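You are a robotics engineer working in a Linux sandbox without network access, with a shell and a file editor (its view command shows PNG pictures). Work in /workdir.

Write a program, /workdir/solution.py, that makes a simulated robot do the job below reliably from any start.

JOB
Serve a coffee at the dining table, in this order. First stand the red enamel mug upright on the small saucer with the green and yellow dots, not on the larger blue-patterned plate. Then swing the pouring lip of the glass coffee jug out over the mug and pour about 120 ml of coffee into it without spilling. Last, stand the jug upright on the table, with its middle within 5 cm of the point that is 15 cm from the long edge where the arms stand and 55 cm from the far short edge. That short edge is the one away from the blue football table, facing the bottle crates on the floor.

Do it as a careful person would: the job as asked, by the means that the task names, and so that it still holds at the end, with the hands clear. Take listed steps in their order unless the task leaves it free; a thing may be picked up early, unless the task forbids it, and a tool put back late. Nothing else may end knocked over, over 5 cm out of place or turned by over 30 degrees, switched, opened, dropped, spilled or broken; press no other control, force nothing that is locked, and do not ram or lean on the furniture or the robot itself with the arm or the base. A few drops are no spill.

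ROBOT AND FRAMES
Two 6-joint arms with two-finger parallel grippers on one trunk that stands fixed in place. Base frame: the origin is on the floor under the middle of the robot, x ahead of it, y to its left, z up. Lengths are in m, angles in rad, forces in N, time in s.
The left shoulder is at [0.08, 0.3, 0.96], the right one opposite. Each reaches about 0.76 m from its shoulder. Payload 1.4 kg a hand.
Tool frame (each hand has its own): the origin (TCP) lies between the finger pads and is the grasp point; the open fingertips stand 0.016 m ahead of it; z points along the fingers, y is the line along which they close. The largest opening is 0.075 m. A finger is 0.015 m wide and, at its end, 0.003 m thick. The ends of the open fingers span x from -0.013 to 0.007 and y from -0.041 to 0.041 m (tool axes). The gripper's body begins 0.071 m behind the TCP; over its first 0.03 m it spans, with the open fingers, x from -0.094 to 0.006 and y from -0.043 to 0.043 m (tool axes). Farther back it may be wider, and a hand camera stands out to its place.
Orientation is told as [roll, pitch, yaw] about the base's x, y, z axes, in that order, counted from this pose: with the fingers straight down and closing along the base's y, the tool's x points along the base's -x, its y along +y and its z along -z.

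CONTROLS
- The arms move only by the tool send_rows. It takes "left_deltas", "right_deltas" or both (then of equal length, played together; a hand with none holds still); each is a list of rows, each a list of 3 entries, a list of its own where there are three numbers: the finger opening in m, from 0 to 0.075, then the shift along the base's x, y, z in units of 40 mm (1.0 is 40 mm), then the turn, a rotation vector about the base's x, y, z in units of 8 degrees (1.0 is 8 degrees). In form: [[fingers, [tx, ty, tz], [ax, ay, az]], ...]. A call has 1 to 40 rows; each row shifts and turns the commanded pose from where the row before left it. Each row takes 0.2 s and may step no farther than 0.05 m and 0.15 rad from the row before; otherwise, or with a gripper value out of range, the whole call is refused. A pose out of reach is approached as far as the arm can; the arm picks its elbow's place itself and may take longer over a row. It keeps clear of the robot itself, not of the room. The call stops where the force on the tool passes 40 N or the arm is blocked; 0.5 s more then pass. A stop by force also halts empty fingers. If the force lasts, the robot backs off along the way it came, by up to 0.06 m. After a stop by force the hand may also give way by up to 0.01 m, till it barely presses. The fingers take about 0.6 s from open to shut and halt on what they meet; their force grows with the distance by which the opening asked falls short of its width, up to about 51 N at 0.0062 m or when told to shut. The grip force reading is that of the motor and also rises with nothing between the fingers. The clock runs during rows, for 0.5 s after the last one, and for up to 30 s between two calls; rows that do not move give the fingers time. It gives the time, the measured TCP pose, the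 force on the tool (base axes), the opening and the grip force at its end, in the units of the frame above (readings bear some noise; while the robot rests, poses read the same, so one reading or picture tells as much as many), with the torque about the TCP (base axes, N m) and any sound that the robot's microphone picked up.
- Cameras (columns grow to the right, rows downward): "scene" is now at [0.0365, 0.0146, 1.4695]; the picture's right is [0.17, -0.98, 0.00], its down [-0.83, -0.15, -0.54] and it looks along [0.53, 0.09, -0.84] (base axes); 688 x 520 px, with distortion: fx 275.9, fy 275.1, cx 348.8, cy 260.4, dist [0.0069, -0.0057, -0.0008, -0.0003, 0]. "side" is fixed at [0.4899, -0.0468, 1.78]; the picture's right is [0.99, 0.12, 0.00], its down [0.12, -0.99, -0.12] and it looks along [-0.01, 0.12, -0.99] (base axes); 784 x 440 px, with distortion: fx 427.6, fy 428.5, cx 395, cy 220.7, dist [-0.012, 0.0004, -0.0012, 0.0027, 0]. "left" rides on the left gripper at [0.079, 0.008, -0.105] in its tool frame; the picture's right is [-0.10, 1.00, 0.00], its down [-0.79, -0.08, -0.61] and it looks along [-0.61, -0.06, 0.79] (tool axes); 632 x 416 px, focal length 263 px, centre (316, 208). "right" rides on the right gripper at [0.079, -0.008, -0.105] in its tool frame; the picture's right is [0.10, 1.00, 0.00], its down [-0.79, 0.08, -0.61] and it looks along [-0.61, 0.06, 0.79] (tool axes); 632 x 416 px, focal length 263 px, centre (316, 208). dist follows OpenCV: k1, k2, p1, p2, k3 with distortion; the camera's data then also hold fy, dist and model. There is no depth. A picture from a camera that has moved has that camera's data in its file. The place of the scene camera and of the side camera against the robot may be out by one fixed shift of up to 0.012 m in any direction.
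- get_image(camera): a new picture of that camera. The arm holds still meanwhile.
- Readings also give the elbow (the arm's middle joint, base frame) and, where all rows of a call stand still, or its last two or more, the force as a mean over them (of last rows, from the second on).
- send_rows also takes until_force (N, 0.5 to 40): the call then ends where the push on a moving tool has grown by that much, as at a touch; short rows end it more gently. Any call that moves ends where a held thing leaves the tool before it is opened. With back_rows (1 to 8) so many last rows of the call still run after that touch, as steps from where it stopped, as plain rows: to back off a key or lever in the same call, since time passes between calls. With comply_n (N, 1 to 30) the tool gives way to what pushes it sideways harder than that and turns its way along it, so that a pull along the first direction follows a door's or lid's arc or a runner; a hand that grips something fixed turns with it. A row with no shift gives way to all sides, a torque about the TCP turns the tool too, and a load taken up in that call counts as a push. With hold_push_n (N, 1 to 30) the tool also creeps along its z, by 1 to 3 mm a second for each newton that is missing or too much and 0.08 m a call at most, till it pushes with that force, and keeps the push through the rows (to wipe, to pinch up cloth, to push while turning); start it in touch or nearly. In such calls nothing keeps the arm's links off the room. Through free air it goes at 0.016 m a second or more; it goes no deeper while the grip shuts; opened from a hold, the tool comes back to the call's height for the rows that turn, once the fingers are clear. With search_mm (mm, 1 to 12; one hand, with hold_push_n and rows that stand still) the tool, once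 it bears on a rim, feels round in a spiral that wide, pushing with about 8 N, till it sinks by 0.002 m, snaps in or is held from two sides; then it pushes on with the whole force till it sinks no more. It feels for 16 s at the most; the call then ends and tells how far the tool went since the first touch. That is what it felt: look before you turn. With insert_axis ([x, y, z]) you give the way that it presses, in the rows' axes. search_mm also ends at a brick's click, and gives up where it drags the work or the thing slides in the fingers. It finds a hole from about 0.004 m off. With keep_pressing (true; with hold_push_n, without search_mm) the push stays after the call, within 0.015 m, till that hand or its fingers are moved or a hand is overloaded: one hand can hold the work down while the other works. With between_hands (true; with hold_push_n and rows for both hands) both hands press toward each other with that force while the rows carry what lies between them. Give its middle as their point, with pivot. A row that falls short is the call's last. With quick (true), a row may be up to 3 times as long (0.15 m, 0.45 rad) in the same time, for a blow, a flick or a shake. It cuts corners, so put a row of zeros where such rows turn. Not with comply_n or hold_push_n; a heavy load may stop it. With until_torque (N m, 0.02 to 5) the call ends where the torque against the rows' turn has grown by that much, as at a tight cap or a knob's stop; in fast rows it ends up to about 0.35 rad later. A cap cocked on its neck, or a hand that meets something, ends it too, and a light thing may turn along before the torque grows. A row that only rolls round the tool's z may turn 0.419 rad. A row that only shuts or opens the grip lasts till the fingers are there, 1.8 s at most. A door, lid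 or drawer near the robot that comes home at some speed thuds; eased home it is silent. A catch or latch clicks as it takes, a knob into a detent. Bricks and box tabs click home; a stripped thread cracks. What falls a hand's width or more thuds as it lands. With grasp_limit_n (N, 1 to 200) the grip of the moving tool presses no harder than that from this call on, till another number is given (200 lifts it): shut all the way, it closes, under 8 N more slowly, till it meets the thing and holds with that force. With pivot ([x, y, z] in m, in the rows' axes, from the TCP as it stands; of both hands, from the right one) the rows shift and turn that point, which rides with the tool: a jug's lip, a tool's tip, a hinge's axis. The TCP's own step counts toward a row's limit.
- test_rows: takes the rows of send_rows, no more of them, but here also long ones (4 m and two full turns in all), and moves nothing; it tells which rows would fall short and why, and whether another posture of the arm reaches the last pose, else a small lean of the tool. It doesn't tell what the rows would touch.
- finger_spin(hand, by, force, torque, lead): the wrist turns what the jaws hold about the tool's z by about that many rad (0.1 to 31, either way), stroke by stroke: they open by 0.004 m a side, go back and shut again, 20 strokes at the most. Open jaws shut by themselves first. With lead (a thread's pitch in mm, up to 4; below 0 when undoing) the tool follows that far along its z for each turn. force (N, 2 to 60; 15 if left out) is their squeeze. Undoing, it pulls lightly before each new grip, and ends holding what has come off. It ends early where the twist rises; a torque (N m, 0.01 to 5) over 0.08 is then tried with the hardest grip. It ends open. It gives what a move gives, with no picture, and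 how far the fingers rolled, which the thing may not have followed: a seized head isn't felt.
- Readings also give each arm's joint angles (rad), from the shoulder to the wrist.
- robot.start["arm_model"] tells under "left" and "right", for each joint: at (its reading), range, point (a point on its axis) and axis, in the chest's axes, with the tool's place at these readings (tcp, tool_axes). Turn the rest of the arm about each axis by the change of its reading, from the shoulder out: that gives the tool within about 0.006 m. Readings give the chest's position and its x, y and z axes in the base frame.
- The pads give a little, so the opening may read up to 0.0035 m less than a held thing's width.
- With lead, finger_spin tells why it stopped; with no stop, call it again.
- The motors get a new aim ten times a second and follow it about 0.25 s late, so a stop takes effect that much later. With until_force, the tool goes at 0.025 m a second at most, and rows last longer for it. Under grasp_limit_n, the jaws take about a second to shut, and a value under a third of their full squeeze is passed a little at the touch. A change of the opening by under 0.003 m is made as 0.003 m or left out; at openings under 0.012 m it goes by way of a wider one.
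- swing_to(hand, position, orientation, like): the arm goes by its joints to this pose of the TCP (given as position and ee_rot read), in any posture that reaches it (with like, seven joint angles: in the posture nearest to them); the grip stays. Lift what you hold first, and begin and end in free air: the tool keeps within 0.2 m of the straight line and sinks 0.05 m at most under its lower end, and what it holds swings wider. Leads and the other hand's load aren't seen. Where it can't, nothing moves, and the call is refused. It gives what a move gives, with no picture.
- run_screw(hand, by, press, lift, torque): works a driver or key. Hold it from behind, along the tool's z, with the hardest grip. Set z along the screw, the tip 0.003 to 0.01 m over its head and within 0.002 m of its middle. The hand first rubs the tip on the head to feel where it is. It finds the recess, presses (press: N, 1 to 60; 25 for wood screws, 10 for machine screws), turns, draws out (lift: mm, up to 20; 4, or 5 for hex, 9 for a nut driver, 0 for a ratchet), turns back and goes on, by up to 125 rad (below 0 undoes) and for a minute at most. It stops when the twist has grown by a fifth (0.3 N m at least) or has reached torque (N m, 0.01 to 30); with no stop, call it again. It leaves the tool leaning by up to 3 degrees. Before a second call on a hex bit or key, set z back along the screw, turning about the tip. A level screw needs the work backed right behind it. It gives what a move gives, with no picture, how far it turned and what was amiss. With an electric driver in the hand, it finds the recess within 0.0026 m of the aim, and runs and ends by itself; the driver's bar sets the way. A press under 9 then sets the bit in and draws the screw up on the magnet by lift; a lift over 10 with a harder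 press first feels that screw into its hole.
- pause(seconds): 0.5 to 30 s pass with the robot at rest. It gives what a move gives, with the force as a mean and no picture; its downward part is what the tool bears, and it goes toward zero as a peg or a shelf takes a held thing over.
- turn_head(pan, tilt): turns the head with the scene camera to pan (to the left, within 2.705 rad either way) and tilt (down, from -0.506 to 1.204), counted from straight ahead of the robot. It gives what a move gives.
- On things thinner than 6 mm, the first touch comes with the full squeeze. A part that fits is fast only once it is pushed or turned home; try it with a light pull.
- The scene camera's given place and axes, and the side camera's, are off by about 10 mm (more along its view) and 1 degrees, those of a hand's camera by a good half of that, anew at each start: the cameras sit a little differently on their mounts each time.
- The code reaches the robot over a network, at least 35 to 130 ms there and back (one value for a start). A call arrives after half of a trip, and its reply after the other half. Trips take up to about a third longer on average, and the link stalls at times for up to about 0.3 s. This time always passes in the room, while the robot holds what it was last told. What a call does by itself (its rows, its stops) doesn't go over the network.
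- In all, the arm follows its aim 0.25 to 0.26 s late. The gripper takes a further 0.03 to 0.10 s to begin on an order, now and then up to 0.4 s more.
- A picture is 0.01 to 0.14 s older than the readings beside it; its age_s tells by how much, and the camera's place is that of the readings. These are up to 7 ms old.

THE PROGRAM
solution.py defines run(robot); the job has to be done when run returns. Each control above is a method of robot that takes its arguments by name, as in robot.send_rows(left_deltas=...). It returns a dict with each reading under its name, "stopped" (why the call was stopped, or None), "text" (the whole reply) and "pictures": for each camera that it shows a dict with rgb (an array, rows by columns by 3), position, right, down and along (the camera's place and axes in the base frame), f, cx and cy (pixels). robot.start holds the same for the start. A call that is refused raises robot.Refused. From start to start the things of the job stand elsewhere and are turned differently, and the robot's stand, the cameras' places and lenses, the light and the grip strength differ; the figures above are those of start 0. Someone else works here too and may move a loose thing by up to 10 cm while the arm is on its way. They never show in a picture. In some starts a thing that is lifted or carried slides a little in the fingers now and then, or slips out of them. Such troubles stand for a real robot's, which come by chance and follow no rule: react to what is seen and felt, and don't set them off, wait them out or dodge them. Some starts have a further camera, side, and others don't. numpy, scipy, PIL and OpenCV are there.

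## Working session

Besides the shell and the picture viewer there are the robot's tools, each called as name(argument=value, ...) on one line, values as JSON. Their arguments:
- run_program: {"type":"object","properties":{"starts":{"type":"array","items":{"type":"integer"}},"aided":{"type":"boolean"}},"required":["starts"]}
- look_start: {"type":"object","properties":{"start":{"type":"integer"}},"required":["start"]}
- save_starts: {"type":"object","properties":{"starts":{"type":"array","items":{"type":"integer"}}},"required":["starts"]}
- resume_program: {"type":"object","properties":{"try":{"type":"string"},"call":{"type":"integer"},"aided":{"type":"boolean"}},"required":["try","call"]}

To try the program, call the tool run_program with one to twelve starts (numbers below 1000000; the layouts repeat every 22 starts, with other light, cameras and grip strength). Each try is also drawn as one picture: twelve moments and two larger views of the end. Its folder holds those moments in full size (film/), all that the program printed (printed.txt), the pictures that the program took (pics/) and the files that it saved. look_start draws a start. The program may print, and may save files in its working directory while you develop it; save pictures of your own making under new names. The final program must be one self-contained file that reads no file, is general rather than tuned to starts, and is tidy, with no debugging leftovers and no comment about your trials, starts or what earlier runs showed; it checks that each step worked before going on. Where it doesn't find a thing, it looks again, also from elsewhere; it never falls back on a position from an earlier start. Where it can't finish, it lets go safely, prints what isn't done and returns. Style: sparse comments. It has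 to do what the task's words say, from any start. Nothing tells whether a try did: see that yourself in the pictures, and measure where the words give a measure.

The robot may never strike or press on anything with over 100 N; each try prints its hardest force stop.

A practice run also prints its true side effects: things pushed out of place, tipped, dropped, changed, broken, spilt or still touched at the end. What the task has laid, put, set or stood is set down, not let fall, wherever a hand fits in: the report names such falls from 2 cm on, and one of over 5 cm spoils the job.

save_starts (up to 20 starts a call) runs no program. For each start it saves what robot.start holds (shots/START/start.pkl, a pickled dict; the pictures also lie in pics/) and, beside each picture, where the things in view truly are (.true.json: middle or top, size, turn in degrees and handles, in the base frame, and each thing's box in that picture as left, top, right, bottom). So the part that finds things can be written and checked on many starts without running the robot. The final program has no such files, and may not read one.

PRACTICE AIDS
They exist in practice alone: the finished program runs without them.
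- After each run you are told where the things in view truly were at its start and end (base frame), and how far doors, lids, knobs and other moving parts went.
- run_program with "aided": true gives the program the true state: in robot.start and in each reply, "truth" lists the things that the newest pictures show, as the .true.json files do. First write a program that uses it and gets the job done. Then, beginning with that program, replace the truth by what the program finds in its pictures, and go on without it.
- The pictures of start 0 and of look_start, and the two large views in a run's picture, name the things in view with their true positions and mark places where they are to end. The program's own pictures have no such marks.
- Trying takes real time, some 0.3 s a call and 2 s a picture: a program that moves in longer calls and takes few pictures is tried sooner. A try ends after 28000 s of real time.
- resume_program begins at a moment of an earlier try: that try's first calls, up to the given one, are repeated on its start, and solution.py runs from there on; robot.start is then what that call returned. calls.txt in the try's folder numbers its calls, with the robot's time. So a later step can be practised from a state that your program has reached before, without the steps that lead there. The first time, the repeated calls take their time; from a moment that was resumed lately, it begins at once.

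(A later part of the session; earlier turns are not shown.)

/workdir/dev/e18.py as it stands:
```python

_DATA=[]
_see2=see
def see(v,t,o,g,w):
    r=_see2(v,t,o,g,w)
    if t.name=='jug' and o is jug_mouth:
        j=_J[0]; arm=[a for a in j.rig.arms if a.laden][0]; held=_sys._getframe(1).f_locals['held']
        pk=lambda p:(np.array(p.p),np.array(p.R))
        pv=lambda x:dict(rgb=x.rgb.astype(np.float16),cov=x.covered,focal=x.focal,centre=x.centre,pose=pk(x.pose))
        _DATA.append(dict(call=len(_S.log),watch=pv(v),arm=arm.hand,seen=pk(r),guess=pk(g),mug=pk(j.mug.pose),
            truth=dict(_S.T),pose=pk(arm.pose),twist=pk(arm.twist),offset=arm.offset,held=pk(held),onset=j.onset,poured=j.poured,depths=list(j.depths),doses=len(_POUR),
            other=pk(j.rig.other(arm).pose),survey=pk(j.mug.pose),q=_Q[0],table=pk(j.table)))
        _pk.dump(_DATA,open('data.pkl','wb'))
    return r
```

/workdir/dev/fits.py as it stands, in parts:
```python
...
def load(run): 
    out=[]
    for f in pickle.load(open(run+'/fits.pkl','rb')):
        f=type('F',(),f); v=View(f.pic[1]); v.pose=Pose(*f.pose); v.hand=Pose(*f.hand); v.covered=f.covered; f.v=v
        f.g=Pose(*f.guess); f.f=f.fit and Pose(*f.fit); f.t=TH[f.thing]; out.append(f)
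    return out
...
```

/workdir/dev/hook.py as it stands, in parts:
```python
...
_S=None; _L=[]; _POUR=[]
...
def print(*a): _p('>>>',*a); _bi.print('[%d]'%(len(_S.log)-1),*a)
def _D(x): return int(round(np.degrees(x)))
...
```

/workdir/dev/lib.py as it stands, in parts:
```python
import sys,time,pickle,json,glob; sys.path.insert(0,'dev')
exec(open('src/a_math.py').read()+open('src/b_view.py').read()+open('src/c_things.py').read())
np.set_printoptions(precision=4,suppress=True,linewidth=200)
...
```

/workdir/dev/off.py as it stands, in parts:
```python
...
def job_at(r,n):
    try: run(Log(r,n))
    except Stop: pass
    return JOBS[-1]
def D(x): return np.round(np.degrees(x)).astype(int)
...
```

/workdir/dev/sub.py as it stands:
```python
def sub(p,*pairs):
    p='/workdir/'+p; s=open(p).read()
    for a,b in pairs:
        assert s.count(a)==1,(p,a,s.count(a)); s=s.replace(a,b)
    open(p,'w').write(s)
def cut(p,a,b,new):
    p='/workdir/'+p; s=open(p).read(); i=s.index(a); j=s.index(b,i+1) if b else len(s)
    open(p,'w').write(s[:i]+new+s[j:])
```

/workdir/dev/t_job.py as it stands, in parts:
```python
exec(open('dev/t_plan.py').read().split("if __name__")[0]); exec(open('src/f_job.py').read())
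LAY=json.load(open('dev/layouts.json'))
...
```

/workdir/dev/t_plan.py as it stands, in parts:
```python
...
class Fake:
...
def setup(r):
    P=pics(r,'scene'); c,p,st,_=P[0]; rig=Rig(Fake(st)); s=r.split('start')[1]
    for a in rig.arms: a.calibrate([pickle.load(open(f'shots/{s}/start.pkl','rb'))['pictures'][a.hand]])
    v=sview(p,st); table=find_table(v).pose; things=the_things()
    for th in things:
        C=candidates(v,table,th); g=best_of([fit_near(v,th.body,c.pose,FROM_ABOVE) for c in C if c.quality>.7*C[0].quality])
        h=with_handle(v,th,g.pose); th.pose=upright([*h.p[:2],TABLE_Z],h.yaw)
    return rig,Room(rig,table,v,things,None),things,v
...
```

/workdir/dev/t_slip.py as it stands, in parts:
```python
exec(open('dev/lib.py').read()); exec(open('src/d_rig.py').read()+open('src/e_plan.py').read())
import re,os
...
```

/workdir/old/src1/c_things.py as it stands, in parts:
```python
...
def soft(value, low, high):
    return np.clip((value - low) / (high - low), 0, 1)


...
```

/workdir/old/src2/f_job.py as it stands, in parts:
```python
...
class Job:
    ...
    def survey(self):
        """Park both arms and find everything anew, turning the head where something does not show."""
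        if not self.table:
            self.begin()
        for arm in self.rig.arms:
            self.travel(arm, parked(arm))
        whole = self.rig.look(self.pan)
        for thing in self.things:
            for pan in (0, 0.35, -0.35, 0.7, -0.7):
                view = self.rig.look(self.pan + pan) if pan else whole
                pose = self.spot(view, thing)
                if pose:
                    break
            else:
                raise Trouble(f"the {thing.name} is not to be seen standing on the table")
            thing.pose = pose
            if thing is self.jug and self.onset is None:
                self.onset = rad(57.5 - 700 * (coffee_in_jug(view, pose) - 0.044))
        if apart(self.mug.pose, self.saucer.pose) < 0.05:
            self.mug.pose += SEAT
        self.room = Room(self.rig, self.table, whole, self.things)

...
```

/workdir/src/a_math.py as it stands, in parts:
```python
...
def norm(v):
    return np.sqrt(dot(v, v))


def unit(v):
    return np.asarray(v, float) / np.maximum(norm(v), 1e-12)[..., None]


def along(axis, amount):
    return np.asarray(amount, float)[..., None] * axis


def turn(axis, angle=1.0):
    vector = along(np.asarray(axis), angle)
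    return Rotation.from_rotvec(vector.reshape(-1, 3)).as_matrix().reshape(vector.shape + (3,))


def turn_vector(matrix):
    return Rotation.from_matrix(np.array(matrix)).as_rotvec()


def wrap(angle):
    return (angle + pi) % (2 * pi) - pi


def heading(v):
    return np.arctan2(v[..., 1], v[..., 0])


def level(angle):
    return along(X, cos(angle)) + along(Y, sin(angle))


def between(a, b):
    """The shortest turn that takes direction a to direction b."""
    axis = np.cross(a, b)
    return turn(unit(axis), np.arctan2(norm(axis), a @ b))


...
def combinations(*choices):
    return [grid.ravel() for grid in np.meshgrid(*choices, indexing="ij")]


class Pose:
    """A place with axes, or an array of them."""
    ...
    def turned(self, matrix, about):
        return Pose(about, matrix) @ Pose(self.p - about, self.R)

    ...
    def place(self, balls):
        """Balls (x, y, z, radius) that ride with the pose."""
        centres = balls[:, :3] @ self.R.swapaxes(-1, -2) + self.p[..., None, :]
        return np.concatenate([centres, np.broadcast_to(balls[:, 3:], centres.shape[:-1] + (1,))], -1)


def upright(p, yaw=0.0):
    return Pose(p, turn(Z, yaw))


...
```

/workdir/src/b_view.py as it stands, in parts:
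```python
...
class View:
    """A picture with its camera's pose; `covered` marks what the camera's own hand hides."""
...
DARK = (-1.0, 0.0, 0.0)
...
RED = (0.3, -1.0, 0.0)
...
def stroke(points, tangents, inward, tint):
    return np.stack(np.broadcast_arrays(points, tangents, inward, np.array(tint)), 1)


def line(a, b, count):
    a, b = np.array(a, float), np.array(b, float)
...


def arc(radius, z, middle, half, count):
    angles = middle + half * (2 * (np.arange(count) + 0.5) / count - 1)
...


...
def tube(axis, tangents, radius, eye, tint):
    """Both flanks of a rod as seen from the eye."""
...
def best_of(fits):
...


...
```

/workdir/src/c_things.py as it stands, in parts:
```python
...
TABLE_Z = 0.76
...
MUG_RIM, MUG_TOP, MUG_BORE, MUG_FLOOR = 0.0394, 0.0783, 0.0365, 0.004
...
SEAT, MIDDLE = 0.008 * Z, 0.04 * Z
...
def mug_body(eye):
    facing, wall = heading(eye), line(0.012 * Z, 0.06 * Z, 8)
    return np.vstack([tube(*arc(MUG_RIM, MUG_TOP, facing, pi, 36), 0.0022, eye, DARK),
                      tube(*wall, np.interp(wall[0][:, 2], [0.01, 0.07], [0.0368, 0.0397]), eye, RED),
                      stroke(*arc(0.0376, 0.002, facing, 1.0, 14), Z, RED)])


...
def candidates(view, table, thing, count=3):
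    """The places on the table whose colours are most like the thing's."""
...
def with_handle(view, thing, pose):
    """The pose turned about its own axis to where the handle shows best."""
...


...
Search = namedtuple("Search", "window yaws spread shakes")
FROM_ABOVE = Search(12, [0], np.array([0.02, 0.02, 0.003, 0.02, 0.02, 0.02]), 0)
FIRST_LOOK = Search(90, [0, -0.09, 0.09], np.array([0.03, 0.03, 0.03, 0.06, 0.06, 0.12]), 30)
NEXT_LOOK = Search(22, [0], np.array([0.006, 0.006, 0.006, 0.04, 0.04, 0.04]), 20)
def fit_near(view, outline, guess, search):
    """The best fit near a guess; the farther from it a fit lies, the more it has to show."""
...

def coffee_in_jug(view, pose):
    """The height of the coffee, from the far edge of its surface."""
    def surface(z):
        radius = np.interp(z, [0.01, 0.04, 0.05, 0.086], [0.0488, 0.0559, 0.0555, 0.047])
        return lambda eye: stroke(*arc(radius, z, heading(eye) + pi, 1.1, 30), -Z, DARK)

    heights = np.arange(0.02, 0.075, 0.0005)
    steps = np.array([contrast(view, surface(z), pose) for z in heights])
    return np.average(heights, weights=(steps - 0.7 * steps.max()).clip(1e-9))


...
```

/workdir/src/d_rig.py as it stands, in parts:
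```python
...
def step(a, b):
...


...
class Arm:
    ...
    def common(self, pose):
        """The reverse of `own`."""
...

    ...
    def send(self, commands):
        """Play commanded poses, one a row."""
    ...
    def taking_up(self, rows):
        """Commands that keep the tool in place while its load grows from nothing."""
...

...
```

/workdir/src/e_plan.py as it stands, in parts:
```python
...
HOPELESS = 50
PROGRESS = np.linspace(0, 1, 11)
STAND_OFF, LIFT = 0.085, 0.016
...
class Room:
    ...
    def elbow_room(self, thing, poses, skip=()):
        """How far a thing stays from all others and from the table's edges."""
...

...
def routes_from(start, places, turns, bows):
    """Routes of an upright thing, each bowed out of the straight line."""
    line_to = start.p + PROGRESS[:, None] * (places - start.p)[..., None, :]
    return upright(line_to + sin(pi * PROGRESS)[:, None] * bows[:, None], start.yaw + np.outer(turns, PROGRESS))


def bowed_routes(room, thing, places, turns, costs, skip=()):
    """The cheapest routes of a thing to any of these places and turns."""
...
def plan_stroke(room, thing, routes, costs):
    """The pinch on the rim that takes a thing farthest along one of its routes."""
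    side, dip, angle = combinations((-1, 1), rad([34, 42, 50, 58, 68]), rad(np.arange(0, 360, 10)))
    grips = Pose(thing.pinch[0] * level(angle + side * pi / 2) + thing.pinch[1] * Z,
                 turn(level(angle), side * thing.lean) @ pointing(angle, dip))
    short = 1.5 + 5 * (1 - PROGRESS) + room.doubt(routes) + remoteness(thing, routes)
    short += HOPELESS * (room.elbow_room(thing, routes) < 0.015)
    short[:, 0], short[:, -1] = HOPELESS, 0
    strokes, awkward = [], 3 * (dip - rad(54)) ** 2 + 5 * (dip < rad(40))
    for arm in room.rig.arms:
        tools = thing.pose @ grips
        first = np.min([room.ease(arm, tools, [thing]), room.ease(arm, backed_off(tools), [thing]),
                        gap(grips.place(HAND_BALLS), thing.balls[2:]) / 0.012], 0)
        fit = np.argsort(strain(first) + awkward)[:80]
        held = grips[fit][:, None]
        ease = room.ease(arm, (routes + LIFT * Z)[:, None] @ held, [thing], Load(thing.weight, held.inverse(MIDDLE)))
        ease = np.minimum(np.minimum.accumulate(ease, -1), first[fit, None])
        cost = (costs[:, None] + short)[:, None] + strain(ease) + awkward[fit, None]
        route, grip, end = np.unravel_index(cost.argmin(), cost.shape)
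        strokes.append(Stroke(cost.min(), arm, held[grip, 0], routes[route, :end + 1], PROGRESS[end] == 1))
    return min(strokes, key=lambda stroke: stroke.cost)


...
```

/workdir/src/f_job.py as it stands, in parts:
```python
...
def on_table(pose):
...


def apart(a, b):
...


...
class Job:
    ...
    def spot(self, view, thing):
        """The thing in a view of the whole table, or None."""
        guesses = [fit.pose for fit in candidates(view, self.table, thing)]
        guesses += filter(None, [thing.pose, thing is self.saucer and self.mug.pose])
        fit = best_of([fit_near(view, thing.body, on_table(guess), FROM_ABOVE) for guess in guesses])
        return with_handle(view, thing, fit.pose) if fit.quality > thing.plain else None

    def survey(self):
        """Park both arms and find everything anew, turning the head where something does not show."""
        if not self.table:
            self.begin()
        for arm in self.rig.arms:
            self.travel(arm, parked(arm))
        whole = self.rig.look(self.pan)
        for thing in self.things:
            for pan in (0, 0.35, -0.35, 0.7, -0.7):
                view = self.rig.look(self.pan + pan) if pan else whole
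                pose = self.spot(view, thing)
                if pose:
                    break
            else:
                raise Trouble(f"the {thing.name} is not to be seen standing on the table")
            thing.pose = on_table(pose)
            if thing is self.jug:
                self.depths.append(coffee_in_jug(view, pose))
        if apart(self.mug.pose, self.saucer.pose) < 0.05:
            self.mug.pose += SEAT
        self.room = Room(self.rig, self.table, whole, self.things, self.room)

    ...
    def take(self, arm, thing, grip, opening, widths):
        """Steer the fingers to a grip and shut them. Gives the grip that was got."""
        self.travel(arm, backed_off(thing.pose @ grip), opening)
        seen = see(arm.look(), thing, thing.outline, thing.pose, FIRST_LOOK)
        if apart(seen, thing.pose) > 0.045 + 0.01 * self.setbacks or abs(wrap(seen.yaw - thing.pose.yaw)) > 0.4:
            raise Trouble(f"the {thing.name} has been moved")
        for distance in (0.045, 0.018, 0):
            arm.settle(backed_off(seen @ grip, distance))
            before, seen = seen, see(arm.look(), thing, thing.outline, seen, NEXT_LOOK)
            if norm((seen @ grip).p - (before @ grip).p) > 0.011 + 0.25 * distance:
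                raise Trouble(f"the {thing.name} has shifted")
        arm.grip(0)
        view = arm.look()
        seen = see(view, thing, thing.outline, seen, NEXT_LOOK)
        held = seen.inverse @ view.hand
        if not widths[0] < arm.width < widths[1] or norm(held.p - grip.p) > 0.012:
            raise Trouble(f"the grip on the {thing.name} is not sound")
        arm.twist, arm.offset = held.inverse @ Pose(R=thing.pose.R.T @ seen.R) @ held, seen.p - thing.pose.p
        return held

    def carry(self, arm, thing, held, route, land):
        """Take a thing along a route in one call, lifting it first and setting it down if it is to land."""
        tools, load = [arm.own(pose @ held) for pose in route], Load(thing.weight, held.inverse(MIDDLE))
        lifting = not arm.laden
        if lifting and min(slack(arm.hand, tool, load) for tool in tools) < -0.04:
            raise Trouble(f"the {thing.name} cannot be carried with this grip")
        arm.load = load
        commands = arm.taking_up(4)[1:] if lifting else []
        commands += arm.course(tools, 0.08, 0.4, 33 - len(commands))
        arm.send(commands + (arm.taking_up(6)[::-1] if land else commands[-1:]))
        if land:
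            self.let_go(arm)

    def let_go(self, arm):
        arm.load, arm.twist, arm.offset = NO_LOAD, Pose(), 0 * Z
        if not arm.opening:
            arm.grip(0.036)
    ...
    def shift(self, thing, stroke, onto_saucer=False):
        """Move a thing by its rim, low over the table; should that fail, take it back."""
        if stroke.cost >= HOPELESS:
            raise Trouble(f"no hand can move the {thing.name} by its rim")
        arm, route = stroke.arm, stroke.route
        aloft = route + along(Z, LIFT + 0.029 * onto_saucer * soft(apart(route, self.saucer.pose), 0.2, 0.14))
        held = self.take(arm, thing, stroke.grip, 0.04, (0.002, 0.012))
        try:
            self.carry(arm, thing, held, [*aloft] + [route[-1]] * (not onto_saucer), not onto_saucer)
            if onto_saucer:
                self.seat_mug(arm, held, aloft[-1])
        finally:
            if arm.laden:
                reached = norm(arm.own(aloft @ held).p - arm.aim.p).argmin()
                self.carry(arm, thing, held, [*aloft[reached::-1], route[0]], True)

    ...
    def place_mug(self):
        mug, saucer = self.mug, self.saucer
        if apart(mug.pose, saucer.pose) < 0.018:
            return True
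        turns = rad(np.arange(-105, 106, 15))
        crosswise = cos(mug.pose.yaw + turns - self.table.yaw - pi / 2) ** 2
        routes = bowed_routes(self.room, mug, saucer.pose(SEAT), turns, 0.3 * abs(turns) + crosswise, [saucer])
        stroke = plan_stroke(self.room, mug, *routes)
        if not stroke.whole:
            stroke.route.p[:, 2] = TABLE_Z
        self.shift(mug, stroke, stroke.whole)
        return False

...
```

View /workdir/v/a.png

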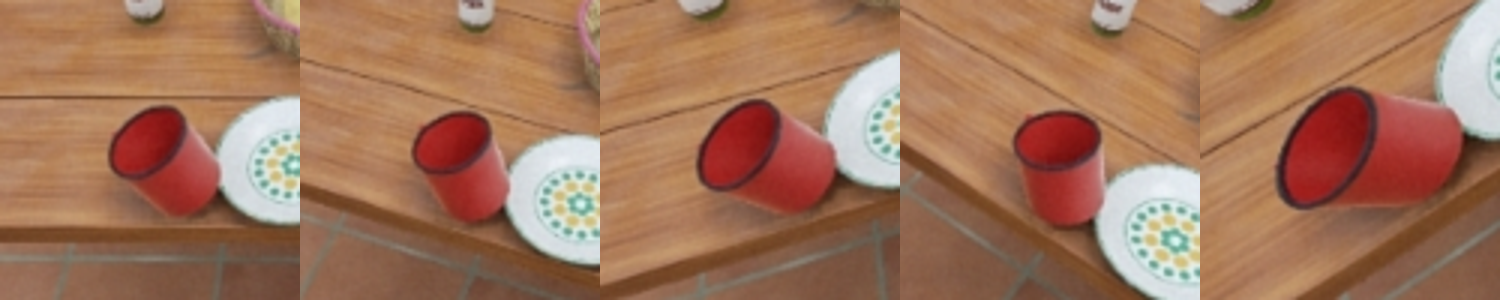

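```bash
cd /workdir && python - <<'EOF'
exec(open('dev/sub.py').read())
sub('src/c_things.py',
('''    facing, wall = heading(eye), line(0.012 * Z, 0.06 * Z, 8)
    return np.vstack([tube(*arc(MUG_RIM, MUG_TOP, facing, pi, 36), 0.0022, eye, DARK),''',
'''    facing, wall, below = heading(eye), line(0.012 * Z, 0.06 * Z, 8), eye[2] < 0.02
    return np.vstack([tube(*arc(MUG_RIM, MUG_TOP, facing, 1.5 if below else pi, 36), 0.0022, eye, DARK),'''),
('''stroke(*arc(0.0376, 0.002, facing, 1.0, 14), Z, RED)])''','''stroke(*arc(0.0376, 0.002, facing + pi * below, 1.0, 14), Z, RED)])'''),
('''FIRST_LOOK = ''','''ASKEW = Search(12, [0], np.array([0.02, 0.02, 0.004, 0.25, 0.25, 0.25]), 0)
FIRST_LOOK = '''),
('''def coffee_in_jug(''','''def mug_askew(view, places):
    """The best fit of a mug that leans on something or lies on its side at one of these places."""
    tilt, axis = combinations(rad([22, 88]), rad(np.arange(0, 360, 40)))
    poses = Pose(R=turn(level(axis), tilt)) @ Pose(-MIDDLE)
    poses.p[:, 2] = MUG_BORE * sin(tilt)
    return best_of([fit_near(view, mug_body, pose + place.p, ASKEW) for place in places for pose in poses])


def coffee_in_jug('''))
sub('src/e_plan.py',
('''    """Routes of an upright thing, each bowed out of the straight line."""
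    line_to = start.p + PROGRESS[:, None] * (places - start.p)[..., None, :]
    return upright(line_to + sin(pi * PROGRESS)[:, None] * bows[:, None], start.yaw + np.outer(turns, PROGRESS))
''','''    """Routes of a thing, each bowed out of the straight line. One that is askew is righted in their first half."""
    askew = turn_vector(between(Z, start.up))
    start = start.turned(turn(-askew), start(MIDDLE))
    line_to = start.p + PROGRESS[:, None] * (places - start.p)[..., None, :]
    routes = upright(line_to + sin(pi * PROGRESS)[:, None] * bows[:, None], start.yaw + np.outer(turns, PROGRESS))
    return routes.turned(turn(askew, soft(PROGRESS, 0.5, 0)), routes(MIDDLE))
'''),
('''    short += HOPELESS * (room.elbow_room(thing, routes) < 0.015)''','''    short += HOPELESS * ((room.elbow_room(thing, routes) < 0.015) | (routes.tilt > 0.1))'''))
sub('src/f_job.py',
('''        guesses += filter(None, [thing.pose, thing is self.saucer and self.mug.pose])
        fit = best_of([fit_near(view, thing.body, on_table(guess), FROM_ABOVE) for guess in guesses])
        return with_handle(view, thing, fit.pose) if fit.quality > thing.plain else None
''','''        recalled = [on_table(pose) for pose in (thing.pose, thing is self.saucer and self.mug.pose) if pose]
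        fit = best_of([fit_near(view, thing.body, guess, FROM_ABOVE) for guess in guesses + recalled])
        if fit.quality < thing.plain and thing is self.mug and recalled:
            fit = mug_askew(view, guesses)
        if fit.quality < thing.plain:
            return None
        pose = with_handle(view, thing, fit.pose)
        return pose if thing is self.mug and pose.tilt > rad(12) else on_table(pose)
'''),
('''            thing.pose = on_table(pose)
            if thing is self.jug:''','''            thing.pose = pose
            if thing is self.jug:'''),
('''is not to be seen standing on the table''','''is not to be seen on the table'''),
('''or abs(wrap(seen.yaw - thing.pose.yaw)) > 0.4:''','''or norm(step(thing.pose, seen)[1]) > 0.4:'''),
('''        arm.send(commands + (arm.taking_up(6)[::-1] if land else commands[-1:]))
        if land:
''','''        try:
            arm.send(commands + (arm.taking_up(6)[::-1] if land else commands[-1:]))
        finally:
            if land or not arm.laden:
                thing.pose = on_table(arm.common(arm.aim) @ held.inverse)
        if land:
'''),
('''        aloft = route + along(Z, LIFT + 0.029 * onto_saucer * soft(apart(route, self.saucer.pose), 0.2, 0.14))
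''','''        higher = np.maximum(soft(apart(route, self.saucer.pose), 0.2, 0.14), soft(route.tilt, 0, 0.6))
        aloft = route + along(Z, LIFT + 0.029 * higher * (thing is self.mug))
'''),
('''        if apart(mug.pose, saucer.pose) < 0.018:''','''        if apart(mug.pose, saucer.pose) < 0.018 and not mug.pose.tilt:'''),
('''stroke.route.p[:, 2] = TABLE_Z''','''stroke.route.p[-1, 2] = TABLE_Z'''))
EOF
cat > dev/t_askew.py <<'EOF'
exec(open('dev/off.py').read())
j=job_at('runs/061_start45',28)
L=pickle.load(open('runs/061_start45/log.pkl','rb'))
for i in (33,35,37,39,41):
    v=View(L[i][1]['pictures']['scene']); v.pose=v.pose@j.rig.head_mount
    g=[f.pose for f in candidates(v,j.table,j.mug)]
    up=best_of([fit_near(v,mug_body,x,FROM_ABOVE) for x in g])
    t=time.time(); f=mug_askew(v,g)
    print(i,len(g),'upright q%.2f'%up.quality,'askew q%.2f'%f.quality,f.pose.p,'tilt',D(f.pose.tilt),'toward',D(heading(f.pose.up)),'yaw',D(with_handle(v,j.mug,f.pose).yaw),'%.1fs'%(time.time()-t))
EOF
python dev/t_askew.py; cat dev/t_job.py
```

```text
33 3 upright q0.35 askew q0.67 [0.505 0.181 0.8  ] tilt 91 toward 40 yaw -51 8.9s
35 3 upright q0.36 askew q0.68 [0.506 0.182 0.799] tilt 90 toward 38 yaw 127 8.7s
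37 3 upright q0.34 askew q0.67 [0.531 0.188 0.771] tilt 21 toward 92 yaw 73 9.0s
39 3 upright q0.36 askew q0.67 [0.506 0.183 0.8  ] tilt 91 toward 35 yaw 124 9.0s
41 3 upright q0.31 askew q0.71 [0.53  0.19  0.773] tilt 20 toward 92 yaw 73 8.5s
exec(open('dev/t_plan.py').read().split("if __name__")[0]); exec(open('src/f_job.py').read())
LAY=json.load(open('dev/layouts.json'))
def D(x): return int(round(np.degrees(x)))
def PS(p): return '(%.2f %.2f %d)'%(*p.p[:2],D(p.yaw))
for r in sorted(glob.glob('runs/006_*'))+['runs/005_start0']:
    if len(sys.argv)>1 and r.split('start')[1] not in sys.argv[1:]: continue
    rig,room,things,v=setup(r); job=Job(Fake(rig.state)); job.rig=rig; job.room=room; job.table=room.table; job.things=job.mug,job.saucer,job.jug=things; job.strokes=0
    print('==',r[14:],'mug',PS(job.mug.pose),'sau',PS(job.saucer.pose),'jug',PS(job.jug.pose))
    def shift(thing,s,onto=False):
        print('  shift',thing.name,s.arm.hand,'cost %.1f'%s.cost,'dip',D(np.arcsin(-s.grip.up[2])),'head',D(heading((thing.pose@s.grip).up)),'->',PS(s.route[-1]),s.whole,'%.1fs'%(time.time()-t0)); thing.pose=s.route[-1]
    job.shift=shift
    class Done(Exception): pass
    def take(arm,thing,grip,*a): return grip
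    def carry(arm,thing,held,route,land):
        print('  carry',arm.hand,'from',PS(route[0]),'%.2f'%(route[0].p[2]-.76),'to',PS(route[-1]),'slack %.2f'%min(slack(arm.hand,p@held) for p in route),'%.1fs'%(time.time()-t0)); job.landed=route[-1]; arm.load=NO_LOAD if land else Load(8.2,held.inverse(MIDDLE))
    def pour(plan,held,ready):
        rim=job.mug.pose(MUG_TOP*Z); w,c=watch_pour(room,plan.arm,job.jug,rim,plan.grip,plan.azimuth); cam=w(rig.other(plan.arm).mount.p)-rim
        print('  pour',plan.arm.hand,'cost %.1f'%plan.cost,'az',D(plan.azimuth),'dip',D(np.arcsin(-plan.grip.up[2])),'watch %.1f'%c,'at',D(heading(cam)),'el',D(np.arcsin(cam[2]/norm(cam))),'d %.2f'%norm(cam)); job.served=True; plan.arm.aim=ready@held
    job.take=take; job.carry=carry; job.pour=pour; job.in_hand=lambda a,h:h; job.travel=lambda *a:0; Arm.width=0.015; job.let_go=lambda a:0
    for a in rig.arms: a.gripped=1; a.move=lambda *x,**k:0
    try:
      for w in (job.place_mug,job.serve,job.place_jug):
        for _ in range(7):
            t0=time.time()
            job.landed=None; done=w()
            if job.landed: job.jug.pose=job.landed
            if done: break
    except Trouble as e: print('  TROUBLE',e)
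```

```bash
cd /workdir && python - <<'EOF'
exec(open('dev/sub.py').read())
cut('src/c_things.py','def mug_askew','def coffee_in_jug','''def mug_askew(view, place):
    """The best fit of a mug that leans on something or, less likely, lies on its side."""
    tilt, axis = combinations(rad([22, 88]), rad(np.arange(0, 360, 40)))
    poses = Pose(R=turn(level(axis), tilt)) @ Pose(-MIDDLE)
    poses.p[:, 2] = MUG_BORE * sin(tilt)
    fits = [fit_near(view, mug_body, pose + place, ASKEW) for pose in poses]
    return max(fits, key=lambda fit: fit.quality and fit.quality - 0.07 * fit.pose.tilt)


''')
sub('src/f_job.py',('''and recalled:
            fit = mug_askew(view, guesses)''','''and guesses:
            fit = mug_askew(view, guesses[0].p)'''))
sub('dev/t_askew.py',('mug_askew(v,g)','mug_askew(v,g[0].p)'))
EOF
python dev/t_askew.py
cat > dev/t_right.py <<'EOF'
exec(open('dev/t_plan.py').read().split("if __name__")[0]); exec(open('src/f_job.py').read())
def D(x): return int(round(np.degrees(x)))
for r in sorted(glob.glob('runs/006_*'))+['runs/005_start0']:
    if r.split('start')[1] not in sys.argv[2:]: continue
    rig,room,things,v=setup(r); job=Job(Fake(rig.state)); job.rig=rig; job.room=room; job.table=room.table; job.things=job.mug,job.saucer,job.jug=things; job.strokes=0
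    m0=job.mug.pose; s=job.saucer.pose; away=unit(m0.p-s.p); out=[]
    tilt=rad(float(sys.argv[1]))
    def shift(thing,st,onto=False): out.append('%d:%s%.0f%s'%(D(az),st.arm.hand[0],st.cost,'' if st.whole else 'p'))
    job.shift=shift; t0=time.time()
    for az in rad(np.arange(0,360,30)) if tilt>1 else heading(away)+rad(np.array([-40,0,40])):
        R=turn(level(az+pi/2),tilt)@turn(Z,az+rad(60) if tilt>1 else m0.yaw)
        c=s.p+away*(0.13 if tilt>1 else 0.115)
        p=Pose(c,R)@Pose(-MIDDLE); p.p[2]=TABLE_Z+MUG_BORE*sin(tilt); job.mug.pose=p
        job.place_mug()
    print(r[14:],np.round(c[:2],2),' '.join(out),'%.1fs'%((time.time()-t0)/len(out)))
EOF
python dev/t_right.py 22 0 1 2 3 4 5 6 7 8 9 10 11; python dev/t_right.py 88 0 1 2 3 4 5 6 7 8 9 10 11
```

```text
33 3 upright q0.35 askew q0.63 [0.528 0.187 0.773] tilt 20 toward 89 yaw 16 2.9s
35 3 upright q0.36 askew q0.62 [0.53  0.187 0.773] tilt 20 toward 91 yaw 57 2.8s
37 3 upright q0.34 askew q0.67 [0.531 0.188 0.771] tilt 21 toward 92 yaw 73 2.8s
39 3 upright q0.36 askew q0.60 [0.531 0.188 0.773] tilt 21 toward 89 yaw 57 2.8s
41 3 upright q0.31 askew q0.71 [0.53  0.19  0.773] tilt 20 toward 92 yaw 73 2.8s
10 [0.58 0.2 ] 26:l0 66:l0 106:l0 0.7s
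11 [0.45 0.2 ] 38:l0 78:l0 118:l0 0.8s
2 [0.57 0.03] 56:l0 96:r0 136:r0 0.8s
3 [0.59 0.07] 27:l0 67:l0 107:l0 0.7s
4 [0.57 0.31] 29:l0 69:l0 109:l0 0.8s
5 [0.54 0.23] 58:l0 98:l0 138:l0 0.7s
6 [0.57 0.19] 28:l0 68:l0 108:l0 0.8s
9 [0.59 0.23] 49:l0 89:l0 129:l0 0.8s
0 [0.5  0.14] 60:l0 100:l0 140:l0 0.7s
10 [0.59 0.21] 0:l122 30:l122 60:l6 90:l0 120:l0 150:l2 180:l1 210:l3 240:l2 270:l5 300:r70 330:l122 0.8s
11 [0.45 0.21] 0:l122 30:l122 60:l4 90:l0 120:l0 150:r8 180:r0 210:l2 240:l4 270:l3 300:r3 330:r7 0.8s
2 [0.57 0.04] 0:l122 30:l122 60:l1 90:l1 120:r0 150:r0 180:r1 210:l0 240:l3 270:r3 300:r5 330:l122 0.8s
3 [0.6  0.09] 0:l122 30:l122 60:l0 90:l0 120:l1 150:r0 180:l1 210:l3 240:l2 270:r6 300:r7 330:l122 0.7s
4 [0.58 0.32] 0:l122 30:l122 60:l122 90:l0 120:l0 150:l1 180:l4 210:l3 240:l2 270:l5 300:l83 330:l122 0.8s
5 [0.53 0.25] 0:l122 30:l122 60:l6 90:l0 120:l0 150:l4 180:l7 210:l0 240:l2 270:l2 300:r10 330:l122 0.7s
6 [0.57 0.21] 0:l122 30:l122 60:l6 90:l0 120:l0 150:l1 180:l2 210:l3 240:l2 270:l5 300:r13 330:l122 0.7s
9 [0.59 0.24] 0:l122 30:l122 60:l6 90:l0 120:l0 150:l1 180:l2 210:l1 240:l5 270:l2 300:r86 330:l122 0.8s
0 [0.5  0.16] 0:l122 30:l122 60:l10 90:l1 120:l1 150:r0 180:r1 210:l1 240:l2 270:r3 300:r4 330:r13 0.7s
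```

```bash
cd /workdir && ./mk dev/hook.py dev/e18.py && grep -v "  see\|  ml" runs/061_start43/trace.txt | cut -c1-200 | sed -n 5,30p
```

```text
[13 11s] shift mug left cost 0.4 dip 50 head -67 -> (0.532 0.053 0.768 y-9 t0) True
[29 34s] took mug left w 0.0065 off [ 4  2 -3] [-2. -0.  0.] offset [8 8 4]
[30 41s] carried left w 0.0039 err [2 2 6] [-1. -1. -0.] gap 6 F [-4.4, 4.0, -2.3]
[43 71s] survey mug(0.544 0.042 0.768 y-15 t0) saucer(0.537 0.048 0.760 y-15 t0) jug(0.597 -0.160 0.760 y63 t0) goal [ 0.626 -0.217] depth 44.9
[43 71s] plan right cost 3.3 az 63 dip 7
[43 71s] shift jug right cost 2.1 dip 48 head 28 -> (0.597 -0.160 0.760 y110 t0) True
[59 94s] took jug right w 0.0066 off [ 3 -6 -2] [-2.  1. -1.] offset [ 9  8 12]
[62 104s] carried right w 0.0364 err [ -1   1 -10] [-1.  1. -0.] gap 10 F [2.6, 0.5, -0.8]
[64 108s] survey mug(0.544 0.042 0.768 y-15 t0) saucer(0.537 0.048 0.760 y-15 t0) jug(0.584 -0.154 0.760 y102 t0) goal [ 0.626 -0.217] depth 44.0
[64 108s] plan right cost 3.3 az 63 dip 7
[79 131s] took jug right w 0.0151 off [3 2 0] [ 0. -1. -3.] offset [-1 -5 18]
[79 131s] >>> the jug cannot be carried with this grip
[83 141s] survey mug(0.544 0.042 0.768 y-15 t0) saucer(0.536 0.048 0.760 y-15 t0) jug(0.583 -0.157 0.760 y102 t0) goal [ 0.626 -0.217] depth 44.3
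[83 141s] plan right cost 3.3 az 63 dip 7
[99 166s] took jug right w 0.0151 off [3 2 0] [ 0. -0. -3.] offset [ 0 -6 18]
[99 166s] >>> the jug cannot be carried with this grip
[103 176s] survey mug(0.544 0.042 0.768 y-15 t0) saucer(0.537 0.048 0.760 y-15 t0) jug(0.583 -0.160 0.760 y102 t0) goal [ 0.626 -0.217] depth 44.1
[103 176s] plan right cost 3.3 az 63 dip 7
[103 176s] shift jug right cost 3.0 dip 41 head 63 -> (0.643 -0.080 0.760 y60 t0) True
[116 196s] took jug right w 0.0076 off [ 2 -7  1] [-0.  1.  0.] offset [14  4 14]
[117 200s] !! [('stopp', 'stopped in row 13 (right hand): the held thing left the tool; the commanded pose is now the measured one')]
[117 200s] >>> the right arm stopped: stopped in row 13 (right hand): the held thing left the tool; the commanded pose is now the measured one
[121 208s] survey mug(0.544 0.042 0.768 y-15 t0) saucer(0.537 0.048 0.760 y-15 t0) jug(0.612 -0.114 0.760 y81 t0) goal [ 0.626 -0.217] depth 43.8
[121 208s] plan right cost 3.3 az 63 dip 7
[121 208s] shift jug right cost 1.6 dip 41 head 72 -> (0.642 -0.074 0.760 y60 t0) True
[135 230s] took jug right w 0.0073 off [ 5 -6  0] [-0.  2. -1.] offset [15  7 15]
```

run_program(starts=[45,49], aided=true)

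```text
start 45: the program ran to its end; ended at 285 s after 149 calls; force stops 0; side effects: none; picture: runs/062_start45/film.png
truly, at the start (base frame, m): enamel mug middle [0.534, 0.272, 0.799], turned 64.0 degrees; painted saucer middle [0.551, 0.085, 0.772], turned -96.0 degrees; coffee jug middle [0.558, -0.121, 0.812], turned -1.0 degrees; dining table top [0.9, -0.05, 0.76], turned 0.0 degrees; four-six domino middle [0.623, -0.425, 0.765], turned 146.0 degrees; blank-one domino middle [0.628, -0.506, 0.765], turned -111.0 degrees; six-six domino middle [0.702, -0.414, 0.765], turned -169.0 degrees; one-three domino middle [0.71, -0.498, 0.765], turned 95.0 degrees; green chilli sauce bottle middle [0.781, 0.28, 0.837], turned -90.0 degrees; one-two domino middle [0.636, -0.586, 0.765], turned 72.0 degrees; blank-two domino middle [0.785, -0.418, 0.765], turned 143.0 degrees; blue-rimmed glass middle [0.725, 0.57, 0.818], turned 10.0 degrees; two-five domino middle [0.713, -0.583, 0.765], turned 116.0 degrees; two-six domino middle [0.625, -0.668, 0.765], turned 58.0 degrees
truly, at the end (base frame, m): enamel mug middle [0.564, 0.083, 0.807], turned 14.0 degrees; painted saucer middle [0.551, 0.085, 0.772], turned -96.0 degrees; coffee jug middle [0.634, -0.225, 0.812], turned 30.0 degrees; dining table top [0.9, -0.05, 0.76], turned 0.0 degrees
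[81] the load has slipped in the right hand
[149] END cpu 45 ml [0, 79, 111] 120

start 49: the program ran to its end; ended at 447 s after 254 calls; force stops 0; side effects: none; picture: runs/062_start49/film.png
truly, at the start (base frame, m): enamel mug middle [0.539, 0.303, 0.799], turned -49.0 degrees; painted saucer middle [0.556, 0.112, 0.772], turned -117.0 degrees; coffee jug middle [0.627, -0.161, 0.812], turned 55.0 degrees; dining table top [0.9, -0.05, 0.76], turned 0.0 degrees; four-six domino middle [0.623, -0.425, 0.765], turned 146.0 degrees; blank-one domino middle [0.628, -0.506, 0.765], turned -111.0 degrees; six-six domino middle [0.702, -0.414, 0.765], turned -169.0 degrees; one-three domino middle [0.71, -0.498, 0.765], turned 95.0 degrees; one-two domino middle [0.636, -0.586, 0.765], turned 72.0 degrees; blank-two domino middle [0.785, -0.418, 0.765], turned 143.0 degrees; blue-rimmed glass middle [0.725, 0.57, 0.818], turned 10.0 degrees; two-five domino middle [0.713, -0.583, 0.765], turned 116.0 degrees; two-six domino middle [0.625, -0.668, 0.765], turned 58.0 degrees
truly, at the end (base frame, m): enamel mug middle [0.565, 0.109, 0.807], turned -12.0 degrees; painted saucer middle [0.556, 0.112, 0.772], turned -117.0 degrees; coffee jug middle [0.612, -0.24, 0.812], turned -58.0 degrees; dining table top [0.9, -0.05, 0.76], turned 0.0 degrees
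[249] the left arm stopped: stopped in row 2 (left hand): the held thing left the tool; the commanded pose is now the measured one
[254] END cpu 68 ml [0, 71] 116
```

```bash
cd /workdir && grep -v "  see\|  ml\|  lip" runs/062_start45/trace.txt | cut -c1-200 | sed -n 4,60p; echo; grep -v "  see\|  ml\|  lip" runs/062_start49/trace.txt | cut -c1-200 | sed -n 4,80p
```

```text
[13 10s] survey mug(0.539 0.256 0.760 y63 t0) saucer(0.561 0.084 0.760 y0 t0) jug(0.566 -0.097 0.760 y90 t0) goal [ 0.641 -0.218] depth 42.4
[13 10s] shift mug left cost 0.3 dip 50 head -35 -> (0.561 0.084 0.768 y3 t0) True
[27 30s] took mug left w 0.006 off [ 2 -6 -3] [2. 2. 1.] offset [-22   2   0]
[28 36s] carried left w 0.0055 err [1 3 6] [ 0. -1.  0.] gap 7 F [-5.2, 1.2, -3.0]
[42 64s] survey mug(0.564 0.078 0.768 y15 t0) saucer(0.560 0.084 0.760 y0 t0) jug(0.566 -0.097 0.760 y90 t0) goal [ 0.641 -0.218] depth 42.9
[42 64s] plan right cost 3.5 az 60 dip 0
[42 64s] shift jug right cost 6.8 dip 48 head 5 -> (0.626 -0.058 0.760 y130 t0) True
[57 85s] took jug right w 0.0067 off [-1  3  4] [-1. -1.  5.] offset [-11  10   8]
[60 95s] carried right w 0.0363 err [ 2  3 -5] [-0.  0. -0.] gap 6 F [8.8, 4.1, -0.2]
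[62 99s] survey mug(0.564 0.078 0.768 y15 t0) saucer(0.559 0.084 0.760 y0 t0) jug(0.610 -0.053 0.760 y123 t0) goal [ 0.641 -0.218] depth 43.4
[62 99s] plan right cost 3.5 az 60 dip 0
[74 119s] took jug right w 0.0154 off [4 3 0] [ 0.  1. -0.] offset [-4 10  9]
[75 126s] carried right w 0.026 err [ 1 -1 13] [ 2. -1.  1.] gap 44 F [-2.2, -4.8, -4.5]
[81 147s] carried right w 0.0359 err [ 1 -3 -8] [-1.  1.  0.] gap 9 F [4.6, 1.8, -4.2]
[81 147s] >>> the load has slipped in the right hand
[83 153s] survey mug(0.564 0.078 0.768 y15 t0) saucer(0.559 0.084 0.760 y0 t0) jug(0.775 -0.173 0.760 y27 t0) goal [ 0.641 -0.218] depth 44.3
[83 153s] plan right cost 3.5 az 60 dip 0
[99 176s] took jug right w 0.015 off [1 5 0] [-0. -1. -1.] offset [-24   0   9]
[100 184s] carried right w 0.015 err [2 2 4] [ 1. -1.  0.] gap 53 F [1.7, 1.3, -7.9]
[109 200s] dose 75 had 0.0 onset 57.9 rest 45.9 felt 45.0 seen 43.2 true 45 w 0.015 gap 35
[113 208s] dose 42.0 had 78.7 onset 64.2 rest 52.2 felt 51.2 seen 48.1 true 51 w 0.015 gap 42
[121 220s] dose 10.0 had 111.3 onset 67.7 rest 55.7 felt 53.9 seen 51.5 true 53 w 0.0145 gap 27
[128 246s] carried right w 0.0363 err [-1  3 -7] [ 0.  1. -0.] gap 7 F [2.4, -0.5, -2.6]
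[130 252s] survey mug(0.564 0.078 0.768 y15 t0) saucer(0.560 0.084 0.760 y0 t0) jug(0.644 -0.135 0.760 y129 t0) goal [ 0.641 -0.218] depth 30.1
[130 252s] shift jug right cost 0.5 dip 48 head 34 -> (0.632 -0.208 0.760 y129 t0) True
[144 272s] took jug right w 0.0055 off [-4 -3 -2] [0. 0. 1.] offset [-6  6  9]
[147 281s] carried right w 0.0359 err [ 1  2 -2] [-0.  0. -0.] gap 4 F [6.3, 0.6, 0.8]
[149 285s] survey mug(0.564 0.078 0.768 y15 t0) saucer(0.560 0.085 0.760 y15 t0) jug(0.628 -0.203 0.760 y120 t0) goal [ 0.641 -0.218] depth 30.5
[149 285s] >>> END cpu 45 ml [0, 79, 111] 120

[13 10s] survey mug(0.509 0.300 0.760 y-48 t0) saucer(0.536 0.097 0.760 y0 t0) jug(0.582 -0.161 0.760 y144 t0) goal [ 0.594 -0.24 ] depth 47.4
[13 10s] shift mug left cost 0.3 dip 50 head -46 -> (0.536 0.097 0.768 y-3 t0) True
[28 32s] took mug left w 0.0058 off [ 4  2 -1] [-2.  0. -0.] offset [15 17 -3]
[29 38s] carried left w 0.0058 err [1 1 7] [-0. -0. -0.] gap 7 F [-3.2, 2.3, -0.6]
[42 64s] survey mug(0.533 0.086 0.768 y0 t0) saucer(0.535 0.097 0.760 y0 t0) jug(0.581 -0.160 0.760 y144 t0) goal [ 0.594 -0.24 ] depth 47.3
[42 64s] shift mug left cost 0.0 dip 50 head 8 -> (0.535 0.097 0.768 y0 t0) True
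[58 85s] took mug left w 0.0065 off [ 4 -1 -1] [ 1.  1. -0.] offset [ 9 20 -6]
[59 88s] carried left w 0.0065 err [ 0 -1 -6] [0. 0. 0.] gap 17 F [3.3, -1.0, -3.3]
[75 116s] survey mug(0.535 0.088 0.768 y-3 t0) saucer(0.535 0.097 0.760 y0 t0) jug(0.581 -0.161 0.760 y144 t0) goal [ 0.594 -0.24 ] depth 47.8
[75 116s] plan right cost 2.2 az 60 dip 0
[75 116s] shift jug right cost 4.8 dip 48 head 79 -> (0.611 -0.081 0.760 y130 t0) True
[91 138s] took jug right w 0.0059 off [-2 -5  2] [-0.  1.  0.] offset [22 15  3]
[94 147s] carried right w 0.0358 err [ 2  2 -8] [-0.  0. -0.] gap 8 F [6.0, 2.0, 0.8]
[96 152s] survey mug(0.536 0.088 0.768 y-3 t0) saucer(0.535 0.097 0.760 y0 t0) jug(0.608 -0.086 0.760 y124 t0) goal [ 0.594 -0.24 ] depth 44.5
[96 152s] shift mug left cost 0.0 dip 50 head 15 -> (0.535 0.097 0.768 y-3 t0) True
[108 170s] took mug left w 0.0076 off [ 3 -1 -2] [-0. -0.  2.] offset [ 8 20 -8]
[109 173s] carried left w 0.0072 err [ 2 -2 -2] [0. 0. 0.] gap 12 F [4.8, -2.9, -1.3]
[124 199s] survey mug(0.536 0.089 0.768 y-3 t0) saucer(0.535 0.097 0.760 y0 t0) jug(0.607 -0.086 0.760 y123 t0) goal [ 0.594 -0.24 ] depth 45.3
[124 199s] plan right cost 2.3 az 60 dip 0
[138 221s] took jug right w 0.0149 off [ 2  4 -1] [-1. -1. -0.] offset [16 11  5]
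[139 228s] carried right w 0.0146 err [ 0 -1 11] [ 1. -1.  0.] gap 51 F [-3.1, -4.5, -4.7]
[146 242s] dose 75 had 0.0 onset 54.4 rest 43.0 felt 38.8 seen 40.9 true 43 w 0.0146 gap 44
[150 250s] dose 50.0 had 71.2 onset 60.6 rest 48.6 felt 43.9 seen 47.4 true 48 w 0.0146 gap 47
[157 278s] carried right w 0.0365 err [ 1 -1 -9] [-0.  1.  0.] gap 10 F [3.6, -0.2, -3.5]
[159 284s] survey mug(0.536 0.089 0.768 y-3 t0) saucer(0.535 0.097 0.760 y0 t0) jug(0.695 -0.281 0.760 y17 t0) goal [ 0.594 -0.24 ] depth 32.6
[159 284s] shift jug right cost 0.8 dip 41 head 8 -> (0.608 -0.236 0.760 y17 t0) True
[172 303s] took jug right w 0.0079 off [ 5 -7  0] [-1.  1. -2.] offset [22 21  4]
[175 312s] carried right w 0.0356 err [ 4  0 -5] [-0. -0. -0.] gap 6 F [5.2, 0.9, -0.8]
[177 317s] survey mug(0.536 0.089 0.768 y-3 t0) saucer(0.535 0.097 0.760 y0 t0) jug(0.626 -0.235 0.760 y24 t0) goal [ 0.594 -0.24 ] depth 33.8
[177 317s] shift jug right cost 0.1 dip 48 head 29 -> (0.607 -0.234 0.760 y24 t0) True
[193 339s] took jug right w 0.0058 off [2 3 0] [ 1. -0. -2.] offset [23  8  4]
[196 348s] carried right w 0.0356 err [ 3  2 -5] [-0.  0. -0.] gap 6 F [6.5, -0.7, 0.1]
[198 352s] survey mug(0.536 0.089 0.768 y-3 t0) saucer(0.535 0.097 0.760 y0 t0) jug(0.611 -0.242 0.760 y33 t0) goal [ 0.594 -0.24 ] depth 33.2
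[198 352s] shift mug left cost 0.0 dip 50 head -15 -> (0.535 0.097 0.768 y-3 t0) True
[214 373s] took mug left w 0.0067 off [ 4 -4  0] [-0.  0. -0.] offset [10 24 -6]
[215 376s] carried left w 0.0067 err [-1  1 -9] [1. 2. 0.] gap 21 F [4.4, -2.3, -3.5]
[228 402s] survey mug(0.533 0.091 0.768 y-9 t0) saucer(0.535 0.097 0.760 y0 t0) jug(0.611 -0.242 0.760 y33 t0) goal [ 0.594 -0.24 ] depth 33.0
[228 402s] shift mug left cost 0.0 dip 50 head -21 -> (0.535 0.097 0.768 y-9 t0) True
[244 424s] took mug left w 0.0063 off [ 4 -4 -3] [-1.  1. -0.] offset [ 8 25 -6]
[245 427s] carried left w 0.002 err [ -5   1 -11] [1. 2. 0.] gap 24 F [-4.9, 0.7, -3.6]
[249 435s] !! [('stopp', 'stopped in row 2 (left hand): the held thing left the tool; the commanded pose is now the measured one')]
[249 435s] >>> the left arm stopped: stopped in row 2 (left hand): the held thing left the tool; the commanded pose is now the measured one
[254 447s] survey mug(0.535 0.098 0.768 y-12 t0) saucer(0.535 0.096 0.760 y0 t0) jug(0.611 -0.241 0.760 y33 t0) goal [ 0.594 -0.24 ] depth 33.3
[254 447s] >>> END cpu 68 ml [0, 71] 116
```

```bash
cd /workdir && python - <<'EOF'
exec(open('dev/sub.py').read())
sub('src/f_job.py',('''and not mug.pose.tilt:''','''and mug.pose.tilt < 0.1:'''))
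EOF
cat > dev/topple.py <<'EOF'

_pm=Job.place_mug
def place_mug(j):
    if getattr(j,'toppled',0): return _pm(j)
    mug,s=j.mug,j.saucer.pose; away=unit(mug.pose.p-s.p)
    dice=np.random.default_rng(int(_S.start['pictures']['scene']['rgb'].sum())%100000)
    if dice.random()<0.5:
        d=dice.uniform(0.05,0.108); print('HARNESS lean at',round(d,3))
        turns=rad(np.arange(-30,31,15))
        routes=bowed_routes(j.room,mug,s.p+d*away+0.026*Z,turns,0.3*abs(turns),[j.saucer])
        st=plan_stroke(j.room,mug,*routes)
    else:
        az=heading(away)+dice.uniform(-0.6,1.6); print('HARNESS lie toward',_D(az))
        spins=rad(np.arange(0,360,20))
        m0=mug.pose; rs=[]
        for sp in spins:
            p=Pose(s.p+away*0.15,turn(level(az+pi/2),rad(88))@turn(Z,sp))@Pose(-MIDDLE); p.p[2]=TABLE_Z+MUG_BORE+0.003
            if p.R[2,0]<-0.3: continue
            y=(Pose(R=between(p.up,Z))@p).yaw
            rs.append(routes_from(p,m0.p[None],np.array([wrap(m0.yaw-y)]),np.zeros((1,3)))[0,::-1])
        st=plan_stroke(j.room,mug,Pose(np.array([r.p for r in rs]),np.array([r.R for r in rs])),np.zeros(len(rs)))
    j.shift(mug,st); j.toppled=1
    t=_S.T['enamel mug']; print('HARNESS mug',t['centre'],t['yaw'],t['tilt'])
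    return False
Job.place_mug=place_mug
Job.serve=Job.place_jug=lambda j:True
EOF
./mk dev/hook.py dev/topple.py
```

```text
(no output)
```

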